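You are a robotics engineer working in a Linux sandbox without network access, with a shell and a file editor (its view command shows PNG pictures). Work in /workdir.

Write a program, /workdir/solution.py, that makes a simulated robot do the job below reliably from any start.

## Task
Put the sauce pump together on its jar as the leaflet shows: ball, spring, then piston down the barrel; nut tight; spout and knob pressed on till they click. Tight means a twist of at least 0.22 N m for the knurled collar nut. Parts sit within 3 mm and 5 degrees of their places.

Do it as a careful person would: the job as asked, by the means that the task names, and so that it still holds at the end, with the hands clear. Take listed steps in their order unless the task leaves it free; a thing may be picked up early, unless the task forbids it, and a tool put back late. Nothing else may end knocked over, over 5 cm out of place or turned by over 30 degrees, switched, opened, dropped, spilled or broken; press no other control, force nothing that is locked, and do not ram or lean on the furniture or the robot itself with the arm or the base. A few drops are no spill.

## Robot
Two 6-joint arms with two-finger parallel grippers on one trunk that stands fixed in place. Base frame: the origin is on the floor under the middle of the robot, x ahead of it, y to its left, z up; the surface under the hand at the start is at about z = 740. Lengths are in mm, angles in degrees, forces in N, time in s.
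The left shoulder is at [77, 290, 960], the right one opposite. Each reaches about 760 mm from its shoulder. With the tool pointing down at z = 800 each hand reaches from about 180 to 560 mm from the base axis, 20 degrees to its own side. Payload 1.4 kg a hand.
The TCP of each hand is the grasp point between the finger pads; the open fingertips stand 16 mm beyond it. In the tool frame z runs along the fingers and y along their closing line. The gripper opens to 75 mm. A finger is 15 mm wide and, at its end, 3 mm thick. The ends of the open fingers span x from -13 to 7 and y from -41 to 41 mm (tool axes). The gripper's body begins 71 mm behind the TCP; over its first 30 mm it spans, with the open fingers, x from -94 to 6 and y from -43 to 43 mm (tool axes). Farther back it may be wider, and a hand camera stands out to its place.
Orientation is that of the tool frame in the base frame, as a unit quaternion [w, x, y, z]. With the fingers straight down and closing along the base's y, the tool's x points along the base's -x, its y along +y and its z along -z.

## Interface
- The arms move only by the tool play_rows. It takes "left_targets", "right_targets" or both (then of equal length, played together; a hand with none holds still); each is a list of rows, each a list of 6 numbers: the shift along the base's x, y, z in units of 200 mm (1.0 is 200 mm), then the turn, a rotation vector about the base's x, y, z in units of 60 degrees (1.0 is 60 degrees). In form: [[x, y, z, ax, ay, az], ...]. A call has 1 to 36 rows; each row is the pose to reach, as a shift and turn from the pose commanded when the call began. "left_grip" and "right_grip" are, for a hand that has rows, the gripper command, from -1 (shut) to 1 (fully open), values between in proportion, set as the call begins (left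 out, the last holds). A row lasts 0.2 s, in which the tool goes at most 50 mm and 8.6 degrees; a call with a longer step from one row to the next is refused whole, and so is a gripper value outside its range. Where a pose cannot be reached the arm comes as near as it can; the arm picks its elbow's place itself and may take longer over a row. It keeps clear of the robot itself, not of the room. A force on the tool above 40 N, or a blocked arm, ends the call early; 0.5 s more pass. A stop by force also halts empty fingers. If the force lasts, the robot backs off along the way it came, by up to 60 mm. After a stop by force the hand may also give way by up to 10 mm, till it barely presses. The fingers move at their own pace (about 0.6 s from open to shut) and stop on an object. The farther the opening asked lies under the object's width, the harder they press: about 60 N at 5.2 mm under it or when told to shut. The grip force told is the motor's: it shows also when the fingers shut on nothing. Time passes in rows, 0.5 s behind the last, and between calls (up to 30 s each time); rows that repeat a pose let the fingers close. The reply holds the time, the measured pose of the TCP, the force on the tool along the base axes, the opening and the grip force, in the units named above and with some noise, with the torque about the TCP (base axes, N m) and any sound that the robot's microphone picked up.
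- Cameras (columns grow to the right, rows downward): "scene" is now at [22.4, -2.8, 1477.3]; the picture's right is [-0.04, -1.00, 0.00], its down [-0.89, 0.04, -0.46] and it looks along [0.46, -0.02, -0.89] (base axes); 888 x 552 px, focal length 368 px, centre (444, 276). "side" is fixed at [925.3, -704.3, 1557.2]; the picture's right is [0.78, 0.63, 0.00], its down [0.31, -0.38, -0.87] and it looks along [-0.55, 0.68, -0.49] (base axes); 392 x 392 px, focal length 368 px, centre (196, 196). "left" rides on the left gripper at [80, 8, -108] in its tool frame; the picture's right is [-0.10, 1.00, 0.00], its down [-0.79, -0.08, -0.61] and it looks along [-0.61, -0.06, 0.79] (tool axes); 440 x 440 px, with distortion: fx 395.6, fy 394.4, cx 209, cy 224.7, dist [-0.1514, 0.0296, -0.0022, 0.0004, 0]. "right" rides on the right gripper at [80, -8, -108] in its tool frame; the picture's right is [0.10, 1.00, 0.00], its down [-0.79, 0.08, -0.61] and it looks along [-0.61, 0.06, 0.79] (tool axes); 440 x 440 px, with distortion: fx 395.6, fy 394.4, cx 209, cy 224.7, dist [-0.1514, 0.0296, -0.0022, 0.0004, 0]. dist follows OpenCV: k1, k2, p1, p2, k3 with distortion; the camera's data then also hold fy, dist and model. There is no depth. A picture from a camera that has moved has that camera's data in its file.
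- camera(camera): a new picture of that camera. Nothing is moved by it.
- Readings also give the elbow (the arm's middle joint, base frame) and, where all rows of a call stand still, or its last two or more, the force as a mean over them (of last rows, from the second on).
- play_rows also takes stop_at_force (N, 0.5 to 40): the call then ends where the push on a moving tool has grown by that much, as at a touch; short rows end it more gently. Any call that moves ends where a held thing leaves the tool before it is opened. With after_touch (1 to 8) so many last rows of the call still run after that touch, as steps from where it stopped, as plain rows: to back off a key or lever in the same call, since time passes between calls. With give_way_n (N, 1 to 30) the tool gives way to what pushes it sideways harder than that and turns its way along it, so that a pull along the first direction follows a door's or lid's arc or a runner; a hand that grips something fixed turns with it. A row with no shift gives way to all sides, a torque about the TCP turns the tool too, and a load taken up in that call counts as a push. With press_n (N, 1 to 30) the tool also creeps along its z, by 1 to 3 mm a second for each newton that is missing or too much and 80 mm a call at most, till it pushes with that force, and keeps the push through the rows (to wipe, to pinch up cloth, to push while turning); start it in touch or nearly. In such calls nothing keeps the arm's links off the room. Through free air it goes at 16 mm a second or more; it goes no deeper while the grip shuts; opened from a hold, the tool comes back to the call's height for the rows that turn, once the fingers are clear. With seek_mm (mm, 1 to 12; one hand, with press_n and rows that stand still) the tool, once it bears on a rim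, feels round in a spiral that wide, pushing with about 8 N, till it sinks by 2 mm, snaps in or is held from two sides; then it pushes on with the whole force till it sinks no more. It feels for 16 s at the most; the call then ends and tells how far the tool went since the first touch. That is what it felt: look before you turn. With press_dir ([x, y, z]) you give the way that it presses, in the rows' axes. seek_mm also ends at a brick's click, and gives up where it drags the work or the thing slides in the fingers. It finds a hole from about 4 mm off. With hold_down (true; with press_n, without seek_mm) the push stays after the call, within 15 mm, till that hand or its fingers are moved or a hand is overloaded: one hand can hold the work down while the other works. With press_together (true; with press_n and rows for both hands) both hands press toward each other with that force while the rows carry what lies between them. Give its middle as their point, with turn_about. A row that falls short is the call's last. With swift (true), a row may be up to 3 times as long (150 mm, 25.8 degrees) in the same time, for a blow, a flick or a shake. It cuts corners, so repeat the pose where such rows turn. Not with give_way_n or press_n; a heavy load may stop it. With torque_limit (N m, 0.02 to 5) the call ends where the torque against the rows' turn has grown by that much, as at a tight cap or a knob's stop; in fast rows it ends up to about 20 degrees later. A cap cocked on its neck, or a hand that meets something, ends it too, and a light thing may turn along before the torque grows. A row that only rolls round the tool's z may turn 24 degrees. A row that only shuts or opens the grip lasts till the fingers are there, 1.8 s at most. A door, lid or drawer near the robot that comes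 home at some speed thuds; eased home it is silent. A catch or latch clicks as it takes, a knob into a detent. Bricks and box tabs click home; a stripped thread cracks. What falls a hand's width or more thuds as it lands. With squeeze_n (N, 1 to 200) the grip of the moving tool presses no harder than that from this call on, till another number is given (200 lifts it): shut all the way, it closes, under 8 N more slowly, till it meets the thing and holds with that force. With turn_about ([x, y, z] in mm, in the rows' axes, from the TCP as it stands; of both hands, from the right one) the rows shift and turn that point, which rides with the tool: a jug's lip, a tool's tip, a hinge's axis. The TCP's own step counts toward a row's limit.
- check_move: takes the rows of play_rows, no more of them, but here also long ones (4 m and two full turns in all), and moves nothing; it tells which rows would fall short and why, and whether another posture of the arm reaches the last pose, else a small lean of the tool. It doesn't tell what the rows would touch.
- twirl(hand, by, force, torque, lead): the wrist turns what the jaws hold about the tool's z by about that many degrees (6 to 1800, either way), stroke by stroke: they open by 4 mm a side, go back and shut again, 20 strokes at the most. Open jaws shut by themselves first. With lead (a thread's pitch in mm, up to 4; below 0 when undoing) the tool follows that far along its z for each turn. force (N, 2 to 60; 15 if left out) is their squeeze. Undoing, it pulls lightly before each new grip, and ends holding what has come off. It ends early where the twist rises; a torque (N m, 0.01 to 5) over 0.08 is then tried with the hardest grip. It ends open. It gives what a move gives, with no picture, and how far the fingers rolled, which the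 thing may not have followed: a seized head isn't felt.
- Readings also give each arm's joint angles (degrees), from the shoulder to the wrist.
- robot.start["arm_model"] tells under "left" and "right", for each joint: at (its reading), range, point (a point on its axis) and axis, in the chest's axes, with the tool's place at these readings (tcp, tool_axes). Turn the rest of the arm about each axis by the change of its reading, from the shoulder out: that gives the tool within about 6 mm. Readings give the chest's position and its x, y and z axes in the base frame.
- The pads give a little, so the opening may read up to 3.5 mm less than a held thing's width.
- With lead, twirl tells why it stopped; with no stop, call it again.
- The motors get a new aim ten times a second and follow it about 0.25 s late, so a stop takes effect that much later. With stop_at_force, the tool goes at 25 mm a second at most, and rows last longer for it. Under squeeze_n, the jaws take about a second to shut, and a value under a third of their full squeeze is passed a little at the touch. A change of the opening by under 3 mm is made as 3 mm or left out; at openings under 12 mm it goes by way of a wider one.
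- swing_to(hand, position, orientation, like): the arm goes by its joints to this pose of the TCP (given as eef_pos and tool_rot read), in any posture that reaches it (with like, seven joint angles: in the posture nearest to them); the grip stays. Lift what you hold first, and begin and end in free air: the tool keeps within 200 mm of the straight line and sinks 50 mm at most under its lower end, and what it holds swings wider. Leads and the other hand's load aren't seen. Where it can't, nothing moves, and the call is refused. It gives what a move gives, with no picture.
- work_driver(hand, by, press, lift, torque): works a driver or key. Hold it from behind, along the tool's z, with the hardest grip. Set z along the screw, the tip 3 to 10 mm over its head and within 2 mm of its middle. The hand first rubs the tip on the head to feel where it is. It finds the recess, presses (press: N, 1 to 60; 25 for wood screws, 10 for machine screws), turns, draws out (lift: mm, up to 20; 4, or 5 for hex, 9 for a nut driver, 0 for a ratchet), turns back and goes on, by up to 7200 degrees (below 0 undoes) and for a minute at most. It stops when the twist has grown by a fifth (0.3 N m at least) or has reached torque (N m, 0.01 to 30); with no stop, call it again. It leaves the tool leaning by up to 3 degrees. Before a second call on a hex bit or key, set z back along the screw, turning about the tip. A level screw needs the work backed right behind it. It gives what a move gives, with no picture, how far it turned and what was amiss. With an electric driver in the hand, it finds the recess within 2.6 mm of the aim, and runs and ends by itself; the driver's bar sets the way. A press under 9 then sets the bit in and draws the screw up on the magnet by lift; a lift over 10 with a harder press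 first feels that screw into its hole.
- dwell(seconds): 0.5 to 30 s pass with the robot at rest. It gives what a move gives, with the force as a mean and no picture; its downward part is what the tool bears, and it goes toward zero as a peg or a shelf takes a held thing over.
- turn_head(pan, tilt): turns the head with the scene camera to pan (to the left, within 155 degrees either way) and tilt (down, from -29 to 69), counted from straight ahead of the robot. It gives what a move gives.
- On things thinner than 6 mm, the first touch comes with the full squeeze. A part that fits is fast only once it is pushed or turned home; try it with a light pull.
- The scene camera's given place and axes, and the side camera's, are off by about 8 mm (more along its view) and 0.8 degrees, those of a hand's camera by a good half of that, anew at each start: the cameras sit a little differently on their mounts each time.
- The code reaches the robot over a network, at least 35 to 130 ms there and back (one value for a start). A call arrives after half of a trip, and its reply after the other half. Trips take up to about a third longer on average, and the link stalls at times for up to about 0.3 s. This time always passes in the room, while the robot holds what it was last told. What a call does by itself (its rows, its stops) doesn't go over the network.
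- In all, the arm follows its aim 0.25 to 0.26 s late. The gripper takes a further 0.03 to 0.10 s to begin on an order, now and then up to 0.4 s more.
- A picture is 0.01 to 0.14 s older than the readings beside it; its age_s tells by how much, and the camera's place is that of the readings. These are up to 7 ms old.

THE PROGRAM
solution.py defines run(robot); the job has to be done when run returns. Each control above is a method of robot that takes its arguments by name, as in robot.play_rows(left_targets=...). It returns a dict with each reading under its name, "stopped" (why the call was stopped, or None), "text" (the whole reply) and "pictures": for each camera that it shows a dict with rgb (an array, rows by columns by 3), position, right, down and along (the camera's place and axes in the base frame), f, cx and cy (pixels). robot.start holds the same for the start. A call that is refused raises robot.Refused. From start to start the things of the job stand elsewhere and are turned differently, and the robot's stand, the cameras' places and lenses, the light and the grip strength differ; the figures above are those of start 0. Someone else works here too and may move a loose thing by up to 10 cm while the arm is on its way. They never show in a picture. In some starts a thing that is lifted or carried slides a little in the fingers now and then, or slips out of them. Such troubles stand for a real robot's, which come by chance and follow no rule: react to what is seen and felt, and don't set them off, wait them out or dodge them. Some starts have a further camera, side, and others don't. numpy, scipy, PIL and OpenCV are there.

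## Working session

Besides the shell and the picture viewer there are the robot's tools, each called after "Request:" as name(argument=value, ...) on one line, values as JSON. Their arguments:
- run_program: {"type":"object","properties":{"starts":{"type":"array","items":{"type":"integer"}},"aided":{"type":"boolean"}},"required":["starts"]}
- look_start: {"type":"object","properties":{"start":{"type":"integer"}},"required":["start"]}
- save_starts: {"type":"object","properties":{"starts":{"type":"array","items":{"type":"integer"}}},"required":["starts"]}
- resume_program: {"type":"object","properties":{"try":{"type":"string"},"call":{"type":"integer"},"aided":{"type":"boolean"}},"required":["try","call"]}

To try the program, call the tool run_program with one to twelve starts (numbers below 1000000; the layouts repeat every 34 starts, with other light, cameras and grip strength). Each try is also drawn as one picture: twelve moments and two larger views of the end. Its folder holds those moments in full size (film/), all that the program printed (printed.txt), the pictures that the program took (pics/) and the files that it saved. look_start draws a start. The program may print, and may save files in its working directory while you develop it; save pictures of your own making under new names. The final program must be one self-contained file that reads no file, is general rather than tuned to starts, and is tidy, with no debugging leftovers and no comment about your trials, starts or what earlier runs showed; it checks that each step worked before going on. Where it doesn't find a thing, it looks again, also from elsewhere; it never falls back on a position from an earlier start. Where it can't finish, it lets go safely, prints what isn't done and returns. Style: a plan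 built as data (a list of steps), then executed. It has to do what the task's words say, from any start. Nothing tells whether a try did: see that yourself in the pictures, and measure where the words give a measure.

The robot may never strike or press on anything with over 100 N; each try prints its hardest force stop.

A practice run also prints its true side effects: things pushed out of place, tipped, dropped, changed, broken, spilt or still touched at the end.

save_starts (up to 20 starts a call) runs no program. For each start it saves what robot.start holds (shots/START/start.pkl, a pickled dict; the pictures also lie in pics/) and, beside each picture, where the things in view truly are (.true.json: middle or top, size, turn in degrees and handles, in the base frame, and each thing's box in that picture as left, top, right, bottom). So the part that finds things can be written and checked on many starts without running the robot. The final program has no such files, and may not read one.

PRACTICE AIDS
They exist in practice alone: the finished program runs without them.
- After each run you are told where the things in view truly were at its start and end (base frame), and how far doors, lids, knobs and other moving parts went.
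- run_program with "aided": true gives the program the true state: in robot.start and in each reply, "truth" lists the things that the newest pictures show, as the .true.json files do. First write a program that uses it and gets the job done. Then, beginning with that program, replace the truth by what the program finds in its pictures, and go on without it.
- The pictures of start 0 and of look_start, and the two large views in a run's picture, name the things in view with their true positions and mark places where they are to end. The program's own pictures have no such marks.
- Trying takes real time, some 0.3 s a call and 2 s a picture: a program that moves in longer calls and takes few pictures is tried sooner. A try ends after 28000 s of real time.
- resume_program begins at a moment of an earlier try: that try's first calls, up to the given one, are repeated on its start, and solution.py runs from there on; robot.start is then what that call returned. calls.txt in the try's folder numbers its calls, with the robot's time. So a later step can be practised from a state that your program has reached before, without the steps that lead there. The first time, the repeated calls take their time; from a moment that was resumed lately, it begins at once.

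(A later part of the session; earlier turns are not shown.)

```bash
cd /workdir && cat src/c_robot.py src/d_vision.py
```

```text
# ---------------------------------------------------------------- the robot's own shape

OPEN = 75.0
# Cross-sections of a finger: z, and there its least x, greatest x and thickness.
FINGER = [(16.0, -9.0, 5.2, 3.0), (-11.0, -30.0, 5.8, 7.3), (-52.0, -60.0, 6.5, 23.5)]
# The finger's outline as its camera sees it: (z, x) of the back edge, (z, thickness) in front.
FINGER_BACK = np.array([(-32, -43.1), (-20, -35.0), (0, -22.3), (6, -17.9), (12, -12.3), (16, -8.7)])
FINGER_FRONT = np.array([(-40, 18.6), (-12, 7.5), (-6, 6.5), (16, 2.9)])
FINGER_PAD = 0.75


def box(low, high):
    return np.array(list(itertools.product(*zip(low, high))), float)


def gripper_pieces(gap):
    """Corners of convex pieces in the tool frame: the fingers' four first, then the rest."""
    pieces = [np.array([(x, side * (gap / 2 + t), z) for z, back, front, thick in FINGER[k:k + 2]
                        for x in (back, front) for t in (0, thick)])
              for k in (0, 1) for side in (-1, 1)]
    half = max(gap / 2 + 36, 56)
    camera = carry(pose(about(1, -37.7), (80, 0, -108)), box((-13, -21, -26), (13, 21, 0)))
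    return pieces + [box((-92, -half, -71), (7, half, -52)), box((-94, -45, -95), (7, 45, -71)),
                     box((-76, -32, -200), (-12, 32, -95)), camera, box((-12, -12, -130), (80, 12, -116))]


class Fingers:
    """The fingers as a shape to fit, which tells how their camera sits."""
    colour, size, width, spacing, middle = "black", 48.0, 48.0, 2.0, np.zeros(3)

    def __init__(self, gap):
        self.solids, rows, points = (self,), [], []
        z = np.arange(15.0, -38, -1.5)
        for side in (-1, 1):
            inner = np.c_[np.interp(z, *FINGER_BACK.T), 0 * z + side * (gap / 2 + FINGER_PAD), z]
            outer = np.c_[5.4 - z / 50, side * (gap / 2 + np.interp(z, *FINGER_FRONT.T)), z]
            tip = np.array([(5.1, side * (gap / 2 + t), 16.0) for t in (1.3, 1.8, 2.3)])
            for line, outward in ((inner[z > -31], (0, -side, 0)), (outer, (0, side, 0)), (tip, UP)):
                rows.append(np.c_[line, unit(np.gradient(line, axis=0)),
                                  np.tile([*outward, 1, 0], (len(line), 1))])
            points.append((inner + outer) / 2)
        self.rows, self.points = np.vstack(rows), np.vstack(points)
        self.normals = np.tile([0.7, 0, -0.7], (len(self.points), 1))
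        self.colours = np.array([self.colour] * len(self.points))

    def outline(self, eye, spacing):
        return self.rows

    def hides(self, points, eye):
        return np.zeros(len(points), bool)


class Cloud:
    """Points on the surface of a piece that moves with the tool."""

    def __init__(self, points, padding=0.0):
        self.points, self.padding = points, padding
        self.centre = (points.min(0) + points.max(0)) / 2
        self.radius = norm(points - self.centre).max() + padding


def hexahedron_cloud(corners, spacing, padding):
    cube = corners.reshape(2, 2, 2, 3)
    steps = [np.linspace(0, 1, int(norm(np.diff(cube, axis=k)).max() / spacing + 2)) for k in range(3)]
    points = np.einsum("ai,bj,ck,ijkx->abcx", *[np.c_[1 - t, t] for t in steps], cube)
    inner = np.zeros(points.shape[:3], bool)
    inner[1:-1, 1:-1, 1:-1] = True
    return Cloud(points[~inner], padding)


@functools.lru_cache(64)
def gripper_clouds(gap):
    detail = [(5, 0)] * 2 + [(8, 1)] * 2 + [(15, 3)] * 5
    return [hexahedron_cloud(piece, *d) for piece, d in zip(gripper_pieces(gap), detail)]


class Boxes:
    """The boxes round some pieces, as an obstacle."""

    def __init__(self, pieces):
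        self.centres = np.array([(piece.max(0) + piece.min(0)) / 2 for piece in pieces])
        self.halves = np.array([np.ptp(piece, axis=0) / 2 for piece in pieces])

    def distance(self, points):
        d = np.abs(points[..., None, :] - self.centres) - self.halves
        return (norm(np.maximum(d, 0)) + np.minimum(d.max(-1), 0)).min(-1)


class Balls:
    def __init__(self, centres, radii):
        self.centres, self.radii = centres, radii

    def distance(self, points):
        return (norm(points[..., None, :] - self.centres) - self.radii).min(-1)


def skeleton(points, axes):
    """An arm's shoulder, elbow, forearm's bend, knuckle, wrist and wrist motor."""
    shoulder, elbow, knuckle, wrist = np.moveaxis(points[..., 1:5, :], -2, 0)
    bend = 0.75 * elbow + 0.25 * knuckle + 0.15 * np.cross(knuckle - elbow, axes[..., 2, :])
    return np.stack([shoulder, elbow, bend, knuckle, wrist, wrist + 60 * axes[..., 4, :]], -2)


# Balls along the skeleton: after which of its points, at what share of the way, how large.
LINKS = np.array([(0, t, 42) for t in np.linspace(0, 1, 7)] + [(2, t, 42) for t in np.linspace(0, 1, 6)]
                 + [(3, 0.5, 42), (3, 1, 42), (4, 1, 42)])
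FAR_FROM_HAND = 10  # so many of them, from the shoulder out, can be met by the arm's own hand


def link_balls(points, axes):
    bones, first = skeleton(points, axes), LINKS[:, 0].astype(int)
    return bones[..., first, :] + np.diff(bones, axis=-2)[..., first, :] * LINKS[:, 1:2]


TABLE = Boxes([box((100, -900, 600), (1100, 900, TABLE_Z))])
TRUNK = Boxes([box((-300, -520, 600), (156, 520, 868)), box((-300, -520, 600), (146, 520, 874)),
               box((-60, -50, 870), (50, 50, 1500))]
              + [box(base - [36, 36, 100], base + [36, 36, 0]) for base in BASES.values()])


# ---------------------------------------------------------------- pictures

BOARD_RGB = np.array([100.0, 150.0, 100.0])
SPRING_PITCH = 6.5


def sample(image, uv):
    uv = np.ascontiguousarray(uv, np.float32)
    return cv2.remap(image, uv, None, cv2.INTER_LINEAR, borderMode=cv2.BORDER_REPLICATE)


def disk(diameter):
    size = int(diameter) // 2 * 2 + 1
    return cv2.getStructuringElement(cv2.MORPH_ELLIPSE, (size, size))


class Edges:
    """Colour gradients of an image, scaled by its brightness and less its grain."""

    def __init__(self, image):
        image = cv2.GaussianBlur(image, (0, 0), 0.7)
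        self.gx = cv2.Sobel(image, cv2.CV_32F, 1, 0, scale=0.125)
        self.gy = cv2.Sobel(image, cv2.CV_32F, 0, 1, scale=0.125)
        self.level = cv2.GaussianBlur(image.mean(-1), (0, 0), 2.5) + 25
        self.grain = 1.3 * np.median(np.sqrt(self.gx ** 2 + self.gy ** 2).mean(-1))
        self.maps = None

    def _across(self, gx, gy, nx, ny):
        return norm(gx * nx + gy * ny) - 0.6 * norm(gy * nx - gx * ny)

    def _strength(self, across, level):
        contrast = np.maximum(across - self.grain, 0) / level
        return contrast / (contrast + 0.035)

    def profiles(self, uv, normals, offsets):
        """Gradient and edge strength (0 to 1) along the normals through the points."""
        line = uv[:, None] + offsets[:, None] * normals[:, None]
        aside = normals[:, None, ::-1] * [1.5, -1.5]
        gx, gy = [sum(sample(g, line + k * aside) for k in (-1, 0, 1)) / 3 for g in (self.gx, self.gy)]
        across = self._across(gx, gy, normals[:, None, :1], normals[:, None, 1:])
        return across, self._strength(across, sample(self.level, uv[:, None]))

    def oriented(self):
        """Edge strength for eight directions of the normal."""
        if self.maps is None:
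            maps = [self._across(self.gx, self.gy, np.float32(np.cos(a)), np.float32(np.sin(a)))
                    for a in np.arange(8) * np.pi / 8]
            self.maps = np.stack([cv2.GaussianBlur(self._strength(m, self.level), (0, 0), 0.8)
                                  for m in maps])
        return self.maps


class Picture:
    """One camera picture with the maps that models are matched against."""

    def __init__(self, camera, data, gain):
        self.camera = camera
        self.rgb = np.asarray(data["rgb"], np.float32)
        self.size = np.array(self.rgb.shape[1::-1])
        self.focal = np.array([data["f"], data.get("fy", data["f"])], float)
        self.centre = np.array([data["cx"], data["cy"]], float) - 0.5
        self.lens = np.array(data.get("dist", np.zeros(5)), float)
        self.clear = np.full(self.rgb.shape[:2], 1e4, np.float32)  # depth at which the robot is
        self.edges = Edges(self.rgb)
        self.gain = self._white_balance() if gain is None else gain
        self.colours = self._colours()
        self.ground = np.maximum(self.colours["green"], self.colours["wood"])
        self.wires = {}

    def _white_balance(self):
        """Channel gains that give the green board its usual colour."""
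        r, g, b = np.moveaxis(self.rgb, -1, 0)
        green = self.rgb[(g > 1.25 * r) & (g > 1.15 * b) & (g > 45)]
        if len(green) < 3000:
            return None
        green = green[green[:, 1] >= np.median(green[:, 1])]
        return (BOARD_RGB / np.median(green, 0)).astype(np.float32)

    def _colours(self):
        rgb = cv2.GaussianBlur(self.rgb, (0, 0), 0.8) * (1 if self.gain is None else self.gain)
        r, g, b = np.moveaxis(np.log(rgb + 6), -1, 0)
        red, sallow, warm, light = r - g, g - b, r - b, rgb.max(-1)
        green = ramp(-red, 0.14, 0.28) * ramp(sallow, 0.1, 0.25) * ramp(warm, -0.4, -0.25)
        yellow = ramp(sallow - 0.6 * red, 0.42, 0.58) * ramp(red, -0.15, -0.03) * ramp(red, 0.45, 0.33)
        brown = np.maximum(ramp(red - 0.45 * sallow, 0.08, 0.2), ramp(warm, 0.7, 0.9) * ramp(red, 0.2, 0.3))
        brown *= ramp(light, 200, 160)
        wood = (ramp(warm, 0.2, 0.32) * ramp(red, -0.12, -0.04) * ramp(sallow, 0.17, 0.26)
                * (1 - yellow) * (1 - brown) * ramp(light, 60, 100))
        grey = ramp(np.abs(red), 0.28, 0.16) * ramp(np.abs(sallow - 0.15), 0.38, 0.25)
        colours = {
            "green": green,
            "wood": wood,
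            "yellow": yellow * ramp(light, 45, 90),
            "blue": ramp(-warm, 0.18, 0.4),
            "brown": brown,
            "black": ramp(light, 115, 80) * (1 - green * ramp(light, 25, 45)) * (1 - brown),
            "white": grey * (1 - wood) * ramp(light, 50, 90),
        }
        colours["steel"] = (1 - np.maximum(green, wood)) * ramp(light, 25, 50)
        colours["mirror"] = 1 - green
        return colours

    def wire(self, depth):
        """Where fine dense texture fills the picture, as a spring's coils do at this depth."""
        pitch = int(round(SPRING_PITCH * self.focal[0] / depth))
        if pitch not in self.wires:
            e = self.edges
            contrast = np.sqrt(np.sum(e.gx ** 2 + e.gy ** 2, -1)) - 2 * e.grain
            dense = ramp(contrast / e.level, 0.02, 0.09).astype(np.float32) * (self.clear > depth)
            dense = cv2.morphologyEx(dense, cv2.MORPH_CLOSE, disk(1.3 * pitch + 1))
            dense = cv2.morphologyEx(dense, cv2.MORPH_OPEN, disk(1.6 * pitch + 2))
            dense = cv2.erode(dense, disk(3))
            self.wires[pitch] = dense, Edges(np.dstack([100 + 100 * dense] * 3))
        return self.wires[pitch]

    def project(self, points):
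        """Pixels of points given in the camera's frame."""
        xy = points[..., :2] / np.maximum(points[..., 2:], 5.0)
        r2 = np.minimum(np.sum(xy ** 2, -1, keepdims=True), 1.5)
        k1, k2, p1, p2, _ = self.lens
        bent = xy * (1 + k1 * r2 + k2 * r2 ** 2 + 2 * xy @ [[p2], [p1]]) + r2 * [p2, p1]
        return bent * self.focal + self.centre

    def ray(self, uv, rounds=5):
        """Directions, in the camera's frame, through pixels."""
        rays = np.concatenate([(uv - self.centre) / self.focal, np.ones_like(uv[..., :1])], -1)
        for _ in range(rounds):
            rays[..., :2] += (uv - self.project(rays * 100)) / self.focal
        return rays

    def shows(self, uv, depth):
        ij = np.clip(np.rint(uv).astype(int), 0, self.size - 1)
        inside = np.all((uv >= 3) & (uv < self.size - 4), -1)
        return inside & (self.clear[ij[..., 1], ij[..., 0]] > depth)

    def block(self, corners, grow):
        """Marks what lies behind a convex piece of the robot (corners in the camera's frame)."""
        if corners[:, 2].min() < 10:
            return
        uv = self.project((corners[:, None] + corners).reshape(-1, 3) / 2)
        hull = cv2.convexHull(np.rint(np.clip(uv, -3e3, 3e3)).astype(np.int32))
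        mask = cv2.fillConvexPoly(np.zeros(self.clear.shape, np.uint8), hull, 1)
        v, u = np.nonzero(cv2.polylines(mask, [hull], True, 1, 2 * grow + 1))
        planes = ConvexHull(corners).equations
        planes = planes[planes[:, 3] > 0]
        slope = self.ray(np.c_[u, v].astype(float), 2) @ planes[:, :3].T
        depth = np.max(planes[:, 3] / np.maximum(-slope, 1e-3), -1, initial=0)
        self.clear[v, u] = np.minimum(self.clear[v, u], np.minimum(depth, corners[:, 2].max()) - 1)


class View:
    """A shape as a picture should show it, at the pose T in the camera's frame."""

    def __init__(self, picture, shape, T, others=()):
        self.picture, self.shape, self.T = picture, shape, T
        self.depth = max(place_of(T, shape.middle)[2], 40.0)
        eye = inverse(T)[:3, 3]
        spacing = min(max(4 * self.depth / picture.focal[0], shape.size / 28), shape.spacing)
        rows = np.vstack([solid.outline(eye, spacing) for solid in shape.solids])
        facing = np.sum(shape.normals * unit(eye - shape.points), -1) > 0.25
        facing = np.flatnonzero(facing)[::max(1, facing.sum() // 120)]
        points = np.vstack([rows[:, :3], shape.points[facing]])
        own = ~shape.hides(points, eye)
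        seen = own & (carry(T, points)[:, 2] > 20)
        for other, other_T in others:
            relative = inverse(other_T) @ T
            some = np.flatnonzero(seen)
            seen[some] = ~other.hides(carry(relative, points[some]), place_of(relative, eye), -0.6)
        self.whole = rows[own[:len(rows)], 9].sum() + 1e-6
        self.rows, self.skin = rows[seen[:len(rows)]], facing[seen[len(rows):]]
        self.wiry = shape.solids[0].colour == "wire"

    def edges(self):
        return self.picture.wire(self.depth)[1] if self.wiry else self.picture.edges

    def colour(self, name):
        return self.picture.wire(self.depth)[0] if name == "wire" else self.picture.colours[name]

    def lines(self, T):
        """Camera-frame points, pixels and outward pixel normals of the edges at pose T."""
        points = carry(T, self.rows[:, :3])
        uv = self.picture.project(points)
        along, outward = [self.picture.project(points + 0.2 * self.rows[:, k:k + 3] @ T[:3, :3].T) - uv
                          for k in (3, 6)]
        normals = unit(along[:, ::-1] * [1, -1])
        return points, uv, normals * np.where(np.sum(normals * outward, -1) < 0, -1, 1)[:, None]

    def share(self):
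        """How much of the outline is in sight."""
        points, uv, _ = self.lines(self.T)
        return self.rows[self.picture.shows(uv, points[:, 2]), 9].sum() / self.whole

    def scores(self, shifts, T=None):
        """How well edges and colours agree (0 to 1 each) for pixel shifts of the model."""
        T, picture = self.T if T is None else T, self.picture
        shifts = np.asarray(shifts, int)

        def mean_of(maps, layers, points, weights):
            ij = np.rint(picture.project(points)).astype(int)[None] + shifts[:, None]
            shown = picture.shows(ij, points[:, 2]) * weights
            ij = np.clip(ij, 0, picture.size - 1)
            total = (maps[layers, ij[..., 1], ij[..., 0]] * shown).sum(1)
            missing = 0.25 * (weights.sum() - shown.sum(1)) + 1
            return (total + 0.1 * missing) / (shown.sum(1) + missing)

        points, uv, normals = self.lines(T)
        step = 1 if len(shifts) == 1 else max(1, len(uv) // 110)
        layers = np.rint(heading(normals) / 22.5).astype(int) % 8
        edge = mean_of(self.edges().oriented(), layers[::step], points[::step], self.rows[::step, 9])
        if len(self.skin) == 0:
            return edge, 0 * edge
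        names, layers = np.unique(self.shape.colours[self.skin], return_inverse=True)
        inner = carry(T, self.shape.points[self.skin])
        weights = np.array([COLOUR_WEIGHT.get(name, 1.0) for name in names])[layers]
        colour = mean_of(np.stack([self.colour(n) for n in names]), layers, inner, weights)
        return edge, colour

    def jacobian(self, T):
        """Pixels along the edges' normals for each unit of a nudge to T."""
        points, uv, normals = self.lines(T)
        scaled = normals * self.picture.focal / points[:, 2:]
        pull = np.c_[scaled, -np.sum(scaled * points[:, :2], -1) / points[:, 2]]
        return np.c_[pull, np.cross(points - T[:3, 3], pull) * RAD], uv, normals


COLOUR_WEIGHT = {"steel": 0.35}


@dataclass
class Fit:
    T: np.ndarray            # the pose found, in the camera's frame
    information: np.ndarray  # what the edges tell about a nudge to it
    matched: float           # share of the edges in sight that were found
    colour: float
    surprise: float          # squared Mahalanobis distance from the expected pose
    share: float
    accepted: bool = False

    @property
    def merit(self):
        return self.matched + 0.6 * self.colour - 0.006 * self.surprise


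def refine(view, T, expected, spread, widths):
    """Moves the model from T onto the nearest edges, held by the prior (expected, spread)."""
    stiffness = np.zeros((7, 7))
    stiffness[:6, :6] = np.linalg.inv(spread)
    stiffness[6, 6] = 1 / (0.8 if view.wiry else 0.3) ** 2
    swell, offsets = 0.0, np.arange(-9, 9.1, 0.5)
    for width in widths:
        J, uv, normals = view.jacobian(T)
        J = np.c_[J, view.rows[:, 10]]
        across, strength = view.edges().profiles(uv, normals, offsets)
        left, middle, right = across[:, :-2], across[:, 1:-1], across[:, 2:]
        peak = (middle > left) & (middle >= right)
        places = offsets[1:-1] + 0.25 * (right - left) / np.maximum(2 * middle - left - right, 1e-6) * peak
        quality = peak * strength[:, 1:-1] ** 2
        base = view.rows[:, 9] * view.picture.shows(uv, carry(T, view.rows[:, :3])[:, 2])
        scale = min(1.0, 45 / max(base.sum(), 1)) / (1.0 if view.wiry else 0.55) ** 2
        off = np.r_[difference(T, expected), swell]
        step = np.zeros(7)
        for _ in range(4):
            misses = places - (J @ step + swell * J[:, 6])[:, None]
            odds = quality * np.exp(-0.5 * (misses / width) ** 2)
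            found = odds.sum(1) / (odds.sum(1) + 0.04)
            miss = (odds * misses).sum(1) / (odds.sum(1) + 1e-9)
            weighted = J.T * base * found * scale
            step += np.linalg.solve(weighted @ J + stiffness, weighted @ miss - stiffness @ (off + step))
        T, swell = nudged(T, step[:6]), swell + step[6]
    full = weighted @ J
    information = full[:6, :6] - np.outer(full[:6, 6], full[6, :6]) / (full[6, 6] + stiffness[6, 6])
    off = difference(T, expected)
    return Fit(T, information, float(base @ found / (base.sum() + 2)),
               float(view.scores([[0, 0]], T)[1][0]), float(off @ stiffness[:6, :6] @ off),
               float(base.sum() / view.whole))


def fit_shape(picture, shape, expected, spread, others=()):
    """Finds a shape near its expected pose (camera frame); None if too little is in sight."""
    view = View(picture, shape, expected, others)
    if len(view.rows) < 10:
        return None
    uv = view.lines(expected)[1]
    anchor = view.rows[np.all((uv > -30) & (uv < picture.size + 30), -1), :3]
    if len(anchor) < 10:
        return None
    # The prior splits into what shifts the whole outline and what changes its form.
    centre = place_of(expected, anchor.mean(0))
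    to_pixels = np.c_[np.eye(2), -centre[:2] / centre[2]] * picture.focal[0] / centre[2]
    S = to_pixels @ np.c_[np.eye(3), -skew(centre - expected[:3, 3]) * RAD]
    shift_spread = S @ spread @ S.T
    lift = spread @ S.T @ np.linalg.inv(shift_spread)
    rest = spread - lift @ S @ spread
    J = view.jacobian(expected)[0]
    blur = np.sqrt(np.mean(np.sum(J @ rest * J, -1)))
    sigma = np.minimum(np.sqrt(np.diag(shift_spread)), 35)
    stride = 1 if sigma.max() < 4 else 2
    shifts = np.array(list(itertools.product(
        *[stride * np.arange(-n, n + 1) for n in (3.3 * sigma / stride + 2).astype(int)])))
    unlikely = np.sum(shifts @ np.linalg.inv(shift_spread + np.eye(2)) * shifts, -1)
    shifts, unlikely = shifts[unlikely < 14], unlikely[unlikely < 14]
    values, vectors = np.linalg.eigh(rest)
    draws = np.random.RandomState(0).randn(int(np.clip(3 * (blur - 1), 0, 14)), 6)
    draws = draws * np.sqrt(np.maximum(values, 0)) @ vectors.T
    starts = []
    for draw in np.vstack([np.zeros(6), draws]):
        edge, colour = view.scores(shifts, nudged(expected, draw))
        score = edge + 0.5 * colour - 0.004 * unlikely
        for _ in range(1 if len(draws) else 2):
            best = score.argmax()
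            starts.append((score[best], nudged(expected, draw + lift @ shifts[best])))
            score = np.where(norm(shifts - shifts[best]) < 4, -1, score)
    starts.sort(key=lambda start: -start[0])
    starts = [T for score, T in starts[:5] if score > starts[0][0] - 0.12]
    widths = (3.5, 2.5, 1.6, 1.0) if blur > 1.2 else (1.6, 1.0)
    best = max((refine(view, T, expected, spread, widths) for T in starts), key=lambda fit: fit.merit)
    view = View(picture, shape, best.T, others)
    if len(view.rows) < 10:
        return None
    return refine(view, best.T, expected, spread, (1.2, 0.9, 0.8))
```

```bash
cd /workdir && cat src/e_belief.py src/f_rig.py src/g_space.py
```

```text
# ---------------------------------------------------------------- the estimate

MOUNT_TURN = {"left": [-28.46, -31.36, 91.77], "right": [-30.575, -27.726, 81.12]}
JOINT_OFFSETS = np.array([0.5, 0.5, 0.45, 3.0, 2.2, 1.8])
FLEX = np.array([0.0, 0.04, 0.045, 0.55, 0.82, 0.0])        # degrees per N m
FLEX_SPREAD = np.array([0.0, 0.015, 0.015, 0.2, 0.15, 0.0])
BACKLASH = np.array([0.14, 0.0, 0.0, 0.0, 0.02, 0.06])
PLAY = np.array([0.07, 0.03, 0.04, 0.09, 0.09, 0.08])
BASE_ERROR = np.array([0.0, 0.0, 0.0, 0.0, -1.0, 0.0])
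# The readings are trimmed to be about right at the fingertips, so an offset in
# the wrist comes with a contrary one of the arm's base.
TRIM = np.zeros((6, 6))
TRIM[[0, 2, 1, 5], [3, 3, 4, 4]] = 4.2, -0.65, -0.8, -0.3
FIT_NOISE = np.diag(np.square([0.12] * 3 + [0.08] * 3))


def spread_of(xy, z, tilt, spin):
    return np.diag(np.square([xy, xy, z, tilt, tilt, spin]).astype(float))


def moved_to(origin, point):
    """Restates a nudge about origin as one about point."""
    return np.block([[np.eye(3), -skew(point - origin) * RAD], [np.zeros((3, 3)), np.eye(3)]])


def in_axes(R):
    """Restates a nudge given in the axes R in their parent's axes."""
    return np.kron(np.eye(2), R)


class Belief:
    """Kalman filter over blocks of six numbers: joint errors, camera mounts, things' poses.

    A thing's pose is given in the frame of its holder: a tool, another thing or the base.
    """

    def __init__(self, start):
        self.keys, self.value, self.holder = [], {}, {}
        self.P = np.zeros((0, 0))
        self.motors, self.links, self.nominal_mount = {}, {}, {}
        for hand in BASES:
            tool = reading_pose(start, hand)
            self.motors[hand] = self.links[hand] = solve(hand, tool)[0]
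            camera = inverse(tool) @ camera_pose(start["pictures"][hand])
            self.nominal_mount[hand] = pose(rot(MOUNT_TURN[hand]), camera[:3, 3])
            self.put((hand, "offset"), np.zeros(6), np.diag(JOINT_OFFSETS ** 2))
            follows = np.zeros((6, len(self.P)))
            follows[:, self.span((hand, "offset"))] = TRIM
            self.put((hand, "base"), BASE_ERROR, spread_of(3, 2.5, 0.45, 0.05), follows=follows)
            self.put((hand, "flex"), FLEX.copy(), np.diag(FLEX_SPREAD ** 2))
            self.put((hand, "play"), np.zeros(6), np.diag(PLAY ** 2))
            axes = in_axes(rot(MOUNT_TURN[hand]))
            self.put(hand, self.nominal_mount[hand], axes @ spread_of(3, 6, 0.4, 0.4) @ axes.T, hand)
            self.put(hand + " fingers", pose(), spread_of(0.25, 0.25, 0.05, 0.05), hand)

    def span(self, key):
        i = 6 * self.keys.index(key)
        return slice(i, i + 6)

    def put(self, key, value, spread, holder=None, follows=None):
        """Sets a block afresh; its error is follows @ (the state's error) plus spread."""
        if key not in self.keys:
            self.keys.append(key)
            self.P = np.pad(self.P, (0, 6))
        H = np.zeros((6, len(self.P)))
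        if follows is not None:
            H[:, :follows.shape[1]] = follows
        rows, own = H @ self.P, H @ self.P @ H.T + spread
        s = self.span(key)
        self.P[s], self.P[:, s] = rows, rows.T
        self.P[s, s] = own
        self.value[key], self.holder[key] = value, holder

    def loosen(self, key, spread):
        s = self.span(key)
        self.P[s, s] += spread

    def follow(self, hand, tool_reading, via=()):
        """Takes in a new reading of an arm that went by way of the motor angles via."""
        motors = solve(hand, tool_reading)[0]
        for q in [*via, motors]:
            self.links[hand] = np.clip(self.links[hand], q - BACKLASH, q + BACKLASH)
        keep = np.exp(-np.abs(motors - self.motors[hand]).sum() / 40)
        self.motors[hand] = motors
        follows = np.zeros((6, len(self.P)))
        follows[:, self.span((hand, "play"))] = keep * np.eye(6)
        self.put((hand, "play"), keep * self.value[hand, "play"],
                 (1 - keep ** 2) * np.diag(PLAY ** 2), follows=follows)

    def joint_error(self, hand, q):
        return (self.value[hand, "offset"] + self.value[hand, "play"]
                + self.value[hand, "flex"] * gravity_torques(hand, q))

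    def base_error(self, hand):
        return nudged(pose(p=BASES[hand]), self.value[hand, "base"]) @ pose(p=-BASES[hand])

    def arm_at(self, hand, motors):
        """Points on the joints, their axes and the tool's pose, as they truly are."""
        points, axes, T = chain(hand, motors + self.joint_error(hand, motors))
        G = self.base_error(hand)
        return carry(G, points), axes @ G[:3, :3].T, G @ T

    def tool(self, hand):
        return self.arm_at(hand, self.links[hand])[2]

    def motors_for(self, hand, T):
        """Motor angles that truly bring the tool to T, and their room to the joints' ends."""
        q, room = solve(hand, inverse(self.base_error(hand)) @ T)
        q = q - self.joint_error(hand, q - self.value[hand, "offset"])
        return q, np.minimum(room, room_of(q))

    def frame(self, holder):
        if holder is None:
            return pose()
        return self.tool(holder) if holder in BASES else self.where(holder)

    def where(self, key):
        return self.frame(self.holder[key]) @ self.value[key]

    def arm_jacobian(self, hand, point):
        points, axes, _ = self.arm_at(hand, self.links[hand])
        J = np.vstack([np.cross(axes, point - points).T * RAD, axes.T])
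        H = np.zeros((6, len(self.P)))
        H[:, self.span((hand, "offset"))] = H[:, self.span((hand, "play"))] = J
        H[:, self.span((hand, "flex"))] = J * gravity_torques(hand, self.links[hand])
        H[:, self.span((hand, "base"))] = moved_to(BASES[hand], point)
        return H

    def frame_jacobian(self, holder, point):
        if holder is None:
            return np.zeros((6, len(self.P)))
        return self.arm_jacobian(holder, point) if holder in BASES else self.jacobian(holder, point)

    def jacobian(self, key, point):
        """How the state's error nudges a thing, in base axes and about point."""
        H, F = self.frame_jacobian(self.holder[key], point), self.frame(self.holder[key])
        H[:, self.span(key)] = moved_to((F @ self.value[key])[:3, 3], point) @ in_axes(F[:3, :3])
        return H

    def relative(self, key, frame):
        """A thing's pose in the frame of another, and how the state's error nudges it there."""
        T, F = self.where(key), self.where(frame)
        H = in_axes(F[:3, :3].T) @ (self.jacobian(key, T[:3, 3]) - self.jacobian(frame, T[:3, 3]))
        return inverse(F) @ T, H

    def place(self, key, T, spread, like=None, holder=None):
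        """Believes a thing to be at T (base frame), as surely as the thing like, plus spread."""
        H = self.frame_jacobian(None, T[:3, 3]) if like is None else self.jacobian(like, T[:3, 3])
        F = self.frame(holder)
        axes = in_axes(F[:3, :3].T)
        self.put(key, inverse(F) @ T, axes @ spread @ axes.T, holder,
                 axes @ (H - self.frame_jacobian(holder, T[:3, 3])))

    def forget(self, key):
        self.value.pop(key, None)

    def update(self, H, shift, information, noise):
        """A fit moved the quantity H @ state by shift, from a prior widened by noise."""
        S = H @ self.P @ H.T + noise
        gain = self.P @ H.T @ np.linalg.inv(S)
        after = np.linalg.inv(np.linalg.inv(S) + information)
        self.P -= gain @ (S - after) @ gain.T
        self._shift(gain @ shift)

    def insist(self, H, residual, sigma):
        """Takes in that H @ (the state's error) is residual, give or take sigma."""
        gain = self.P @ H.T @ np.linalg.inv(H @ self.P @ H.T + np.diag(np.square(sigma)))
        self.P -= gain @ H @ self.P
        self._shift(gain @ residual)

    def _shift(self, deltas):
        self.P = (self.P + self.P.T) / 2
        for key, delta in zip(self.keys, deltas.reshape(-1, 6)):
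            if key in self.value:
                value = self.value[key]
                self.value[key] = value + delta if value.ndim == 1 else nudged(value, delta)


# ---------------------------------------------------------------- moving the arms

ROW_UNITS = np.array([200.0] * 3 + [60.0] * 3)
# Shaking the joints by this much, ever less, frees them from their friction.
SHAKE = 0.85 * np.array([1, 1, -1, 1, 1, 1])
JOINT_STIFFNESS = np.array([80.0, 80, 80, 10, 10, 10])  # N m per radian
OTHER = {"left": "right", "right": "left"}


def paced(hand, path, speed):
    """Rows along a path of motor angles, at most speed mm each, gentle at both ends."""
    dense = np.vstack([np.linspace(a, b, 16, endpoint=False) for a, b in zip(path, path[1:])] + [path[-1]])
    T = forward(hand, dense)
    steps = difference(T[1:], T[:-1])
    cost = np.max([norm(steps[:, :3]), 5.8 * norm(steps[:, 3:]), 4.0 * np.abs(np.diff(dense, axis=0)).max(1)], 0)
    run = np.r_[0, np.cumsum(cost + 1e-6)]
    count = int(run[-1] / speed + 2.5) if run[-1] > speed / 2 else 1
    pace = np.minimum(np.minimum(np.arange(count) + 1, count - np.arange(count)), 3)
    marks = np.cumsum(pace) / pace.sum() * run[-1]
    return np.stack([np.interp(marks, run, column) for column in dense.T], -1)


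class Rig:
    """The robot's controls, with the poses last commanded and the estimate kept up to date."""

    def __init__(self, robot):
        self.robot, self.reply = robot, dict(robot.start)
        self.belief = Belief(robot.start)
        self.aim = {hand: reading_pose(robot.start, hand) for hand in BASES}
        self.adrift = set()  # hands whose command is only roughly known since a stop
        self.opening = {hand: OPEN for hand in BASES}  # before the fingers were last shut
        self.sounds = []

    def gap(self, hand):
        return float(self.reply[hand + "_finger_gap"])

    def force(self, hand):
        return np.array(self.reply[hand + "_ft_force"], float)

    def twist(self, hand):
        return float(self.reply[hand + "_moment"][2])

    def squeeze(self, hand):
        return float(self.reply[hand + "_finger_force"])

    def commanded(self, hand):
        return solve(hand, self.aim[hand])[0]

    def take(self, reply):
        self.reply.update(reply)
        self.sounds += [line for line in reply["text"].splitlines() if "heard" in line]
        for hand in BASES:
            self.belief.follow(hand, reading_pose(reply, hand))

    def rows(self, hand, motors):
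        rows = difference(forward(hand, motors), self.aim[hand])
        for before, turn in zip(rows[:, 3:], rows[1:, 3:]):
            if norm(turn - before) > 180:
                turn -= 360 * unit(turn)
        return {hand + "_targets": (rows / ROW_UNITS).tolist()}

    def allows(self, hand, motors):
        """Whether the robot's own check passes these rows."""
        some = np.unique(np.linspace(0, len(motors) - 1, 36).astype(int))
        return "fall short" not in self.robot.check_move(**self.rows(hand, motors[some]))["text"]

    def play(self, hand, motors, grip=None, **options):
        """Plays rows of motor angles, and fails if they are stopped."""
        if grip is not None:
            self.opening[hand] = grip or self.opening[hand]
            options[hand + "_grip"] = float(np.clip(2 * grip / OPEN - 1, -1, 1))
        for first in range(0, len(motors), 20):
            part = np.asarray(motors[first:first + 20])
            try:
                reply = self.robot.play_rows(**self.rows(hand, part), **options)
            except self.robot.Refused as refusal:
                raise Failed(f"a move of the {hand} arm was refused: {refusal}") from None
            self.take(reply)
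            stop = reply["stopped"] or ("out of reach" if "out of reach" in reply["text"] else None)
            if stop:
                self.aim[hand] = reading_pose(reply, hand)
                self.adrift.add(hand)
                raise Failed(f"the {hand} arm was stopped: {stop}")
            self.aim[hand] = forward(hand, part[-1])

    def go(self, hand, path, speed=42, hold=1, **options):
        """Follows a path of motor angles."""
        rows = paced(hand, [self.commanded(hand), *path], speed)
        self.play(hand, [*rows] + [rows[-1]] * hold, **options)

    def line(self, hand, T, start=None):
        """Motor angles along the straight way to the tool pose T."""
        start = self.belief.arm_at(hand, self.commanded(hand))[2] if start is None else start
        delta = difference(T, start)
        shares = np.linspace(0, 1, int(norm(delta[:3]) / 12) + 2)[1:]
        motors, room = self.belief.motors_for(hand, np.array([nudged(start, t * delta) for t in shares]))
        if room.min() < -1:
            raise Failed(f"the {hand} arm does not reach")
        return motors

    def rise(self, hand, height, speed=14, **options):
        """Goes straight up, as far as the arm reaches."""
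        T = self.belief.tool(hand)
        heights = np.linspace(0, height, 9)[1:]
        path = []
        for h in heights:
            motors, room = self.belief.motors_for(hand, shifted(T, h * UP))
            if room < 0:
                break
            path.append(motors)
        if path:
            self.go(hand, path, speed, **options)

    @staticmethod
    def shake(motors, size=1.0):
        return [motors + share * SHAKE for share in [*np.linspace(size, 0, 9) * (-1) ** np.arange(9), 0]]

    def settle(self, hand, T, within=0.6, point=(0.0, 0.0, 0.0), by_way_of=None):
        """Brings the tool, in free air, to T, and its point (tool frame) exactly so."""
        aim = T
        for _ in range(5):
            path, speed = (self.line(hand, aim), 25) if by_way_of is None else (by_way_of, 42)
            rows, by_way_of = paced(hand, [self.commanded(hand), *path], speed), None
            self.play(hand, [*rows[:-1], *self.shake(rows[-1])])
            self.belief.links[hand] = self.belief.motors[hand]
            if hand in self.adrift:
                self.adrift.remove(hand)
                self.aim[hand] = reading_pose(self.reply, hand)
            miss = difference(self.belief.tool(hand) @ pose(p=point), T @ pose(p=point))
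            if norm(miss[:3] * [1, 1, 0.6]) < within and norm(miss[3:]) < 0.7:
                return
            aim = shifted(aim, -0.5 * np.clip(miss[:3], -3, 3))

    def set_gap(self, hand, gap, squeeze=None):
        options = {} if squeeze is None else {"squeeze_n": squeeze}
        self.play(hand, [self.commanded(hand)], grip=gap, **options)

    def pushing(self, hand, motors, point, force):
        """The motor angles that make the soft arm, held at these, press down at a point."""
        points, axes, _ = self.belief.arm_at(hand, motors)
        torques = np.cross(axes, (point - points) / 1000) @ (-force * UP)
        return motors + torques / JOINT_STIFFNESS / RAD


# ---------------------------------------------------------------- free space

ROOMY = 25.0  # clearances are not measured beyond this


def cloud_clearance(clouds, T, obstacles):
    """For each tool pose, the least distance of the clouds from the obstacles."""
    best = np.full(len(T), ROOMY)
    centres, radii = np.array([c.centre for c in clouds]), np.array([c.radius for c in clouds])
    for shape, X, extra in obstacles:
        relative = inverse(X) @ T
        bounds = shape.distance(carry(relative, centres)) - radii - extra
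        for cloud, bound in zip(clouds, bounds.T):
            some = np.flatnonzero((bound < best) & (best > -3))
            if len(some):
                d = shape.distance(carry(relative[some], cloud.points)).min(1) - cloud.padding - extra
                best[some] = np.minimum(best[some], d)
    return best


def parked(hand):
    """Motor angles that keep an arm beside the board and out of the head camera's view."""
    turn = about(2, 68.0 if hand == "left" else -68.0)
    return solve(hand, pose(turn @ DOWN, BASES[hand] + turn @ [290, 0, 40]))[0]


class Space:
    """Tells where an arm can be, and finds its ways."""

    def __init__(self, rig):
        self.rig, self.belief = rig, rig.belief
        self.random = np.random.RandomState(1)

    def things(self):
        return [name for name in SHAPES if name in self.belief.value]

    def obstacles(self, hand=None, without=()):
        """The room as (shape, pose, extra distance to keep), less what the hand holds."""
        found = [(TABLE, pose(), 0.0)]
        for name in self.things():
            if name not in without and (hand is None or self.belief.holder[name] != hand):
                found.append((SHAPES[name], self.belief.where(name), 9.0 * (name == "leaflet")))
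        return found

    def arm_obstacles(self, hand, motors=None):
        points, axes, T = self.belief.arm_at(hand, self.belief.links[hand] if motors is None else motors)
        return [(Boxes(gripper_pieces(self.rig.gap(hand))), T, 12.0),
                (Balls(link_balls(points, axes), LINKS[:, 2]), pose(), 12.0)]

    def load(self, hand):
        return [Cloud(carry(self.belief.value[name], SHAPES[name].points))
                for name in self.things() if self.belief.holder[name] == hand]

    def clearance(self, hand, motors, clouds, obstacles):
        """For motor angles, the least distance of the arm and its clouds from anything."""
        points, axes, T = self.belief.arm_at(hand, motors)
        best = cloud_clearance(clouds, T, obstacles)
        balls = link_balls(points, axes)[:, 6:]
        for shape, X, extra in obstacles:
            best = np.minimum(best, (shape.distance(carry(inverse(X), balls)) - LINKS[6:, 2]).min(1) - extra)
        # The robot judges its distance from itself by its readings.
        points, axes, T = chain(hand, motors)
        own = Boxes(gripper_pieces(OPEN)[4:]).distance(carry(inverse(T), link_balls(points, axes)))
        own = np.minimum((own - LINKS[:, 2])[:, :FAR_FROM_HAND].min(1),
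                         cloud_clearance(clouds, T, [(TRUNK, pose(), 0.0)]))
        return np.where(own < 1, np.minimum(best, own - 1), np.minimum(best, own + 12))

    def route(self, hand, goal, margin=14.0):
        """A path of motor angles to the goal that keeps clear of everything, or None."""
        start = self.rig.commanded(hand)
        clouds = gripper_clouds(self.rig.gap(hand)) + self.load(hand)
        obstacles = self.obstacles(hand) + self.arm_obstacles(OTHER[hand])
        ends = np.array([start, goal])
        at_ends = self.clearance(hand, ends, clouds, obstacles)
        places = self.belief.arm_at(hand, ends)[2]

        def free(a, b):
            count = int(max(np.abs(b - a) @ [0.8, 0.8, 0.6, 0.4, 0.4, 0.2], 3))
            motors = np.linspace(a, b, count)[1:]
            for some in (motors[::5], motors):
                away = norm(forward(hand, some)[:, None, :3, 3] - forward(hand, ends)[:, :3, 3])
                need = np.minimum(margin, np.min(at_ends - 1.5 + 0.15 * away, 1))
                if (self.clearance(hand, some, clouds, obstacles) < need).any():
                    return False
            return True

        def way_out(motors, T):
            """The end itself, then poses above and behind it that are reached freely."""
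            yield motors
            back = -T[:3, 2]
            for offset in (50 * UP, 50 * back, 110 * UP, 110 * unit(back + UP), 170 * unit(back + UP)):
                q, room = self.belief.motors_for(hand, shifted(T, offset))
                if room > 1 and free(motors, q):
                    yield q

        if free(start, goal):
            return [goal]
        outs, ins = list(way_out(start, places[0])), list(way_out(goal, places[1]))
        pairs = sorted(itertools.product(range(len(outs)), range(len(ins))), key=sum)
        for i, j in pairs[1:]:
            if free(outs[i], ins[j]):
                return [outs[i], ins[j], goal]
        for tries in range(160):
            a, b = outs[self.random.randint(len(outs))], ins[self.random.randint(len(ins))]
            lift = self.random.uniform(0, 1) * np.array([0, -25, -10, 10, 0, 0])
            wander = self.random.randn(6) * np.array([15, 10, 15, 15, 5, 25]) * min(1.5, 0.3 + tries / 50)
            via = [c + lift + wander for c in ((a + 0.2 * (b - a), b + 0.2 * (a - b)) if tries % 2 else [(a + b) / 2])]
            if room_of(np.array(via)).min() > 2 and all(map(free, [a, *via], [*via, b])):
                return [a, *via, b, goal]
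        return None

    def travel(self, hand, goal, **options):
        """Moves an arm to the motor angles by a free way."""
        if np.abs(goal - self.rig.commanded(hand)).max() < 0.05:
            return
        for margin in (14.0, 22.0, 6.0):
            path = self.route(hand, goal, margin)
            if path and self.rig.allows(hand, paced(hand, [self.rig.commanded(hand), *path], 42)):
                for leg in path:
                    if np.abs(leg - self.rig.commanded(hand)).max() > 0.05:
                        self.rig.go(hand, [leg], hold=int(leg is goal), **options)
                return
        raise NoWay(f"no free way for the {hand} arm")

    def travel_to_any(self, hand, goals):
        """Moves an arm to one of the first goals; tells whether it could."""
        for goal in itertools.islice(goals, 0, 16, 4):
            try:
                self.travel(hand, goal)
                return True
            except NoWay:
                continue
        return False

    def park(self, hand):
        try:
            self.travel(hand, parked(hand))
        except NoWay:
            self.travel(OTHER[hand], parked(OTHER[hand]))
            self.travel(hand, parked(hand))

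    def reach(self, hand, tools):
        """Travels to the first tool pose, with the other arm out of the way of them all."""
        motors, other = self.belief.motors_for(hand, np.array(tools))[0], OTHER[hand]
        clouds = gripper_clouds(OPEN) + self.load(hand)
        if (self.clearance(hand, motors, clouds, self.arm_obstacles(other)).min() < 24
                or self.route(hand, motors[0], 22.0) is None):
            self.park(other)
        try:
            self.travel(hand, motors[0])
        except NoWay:
            self.park(other)
            self.travel(hand, motors[0])
```

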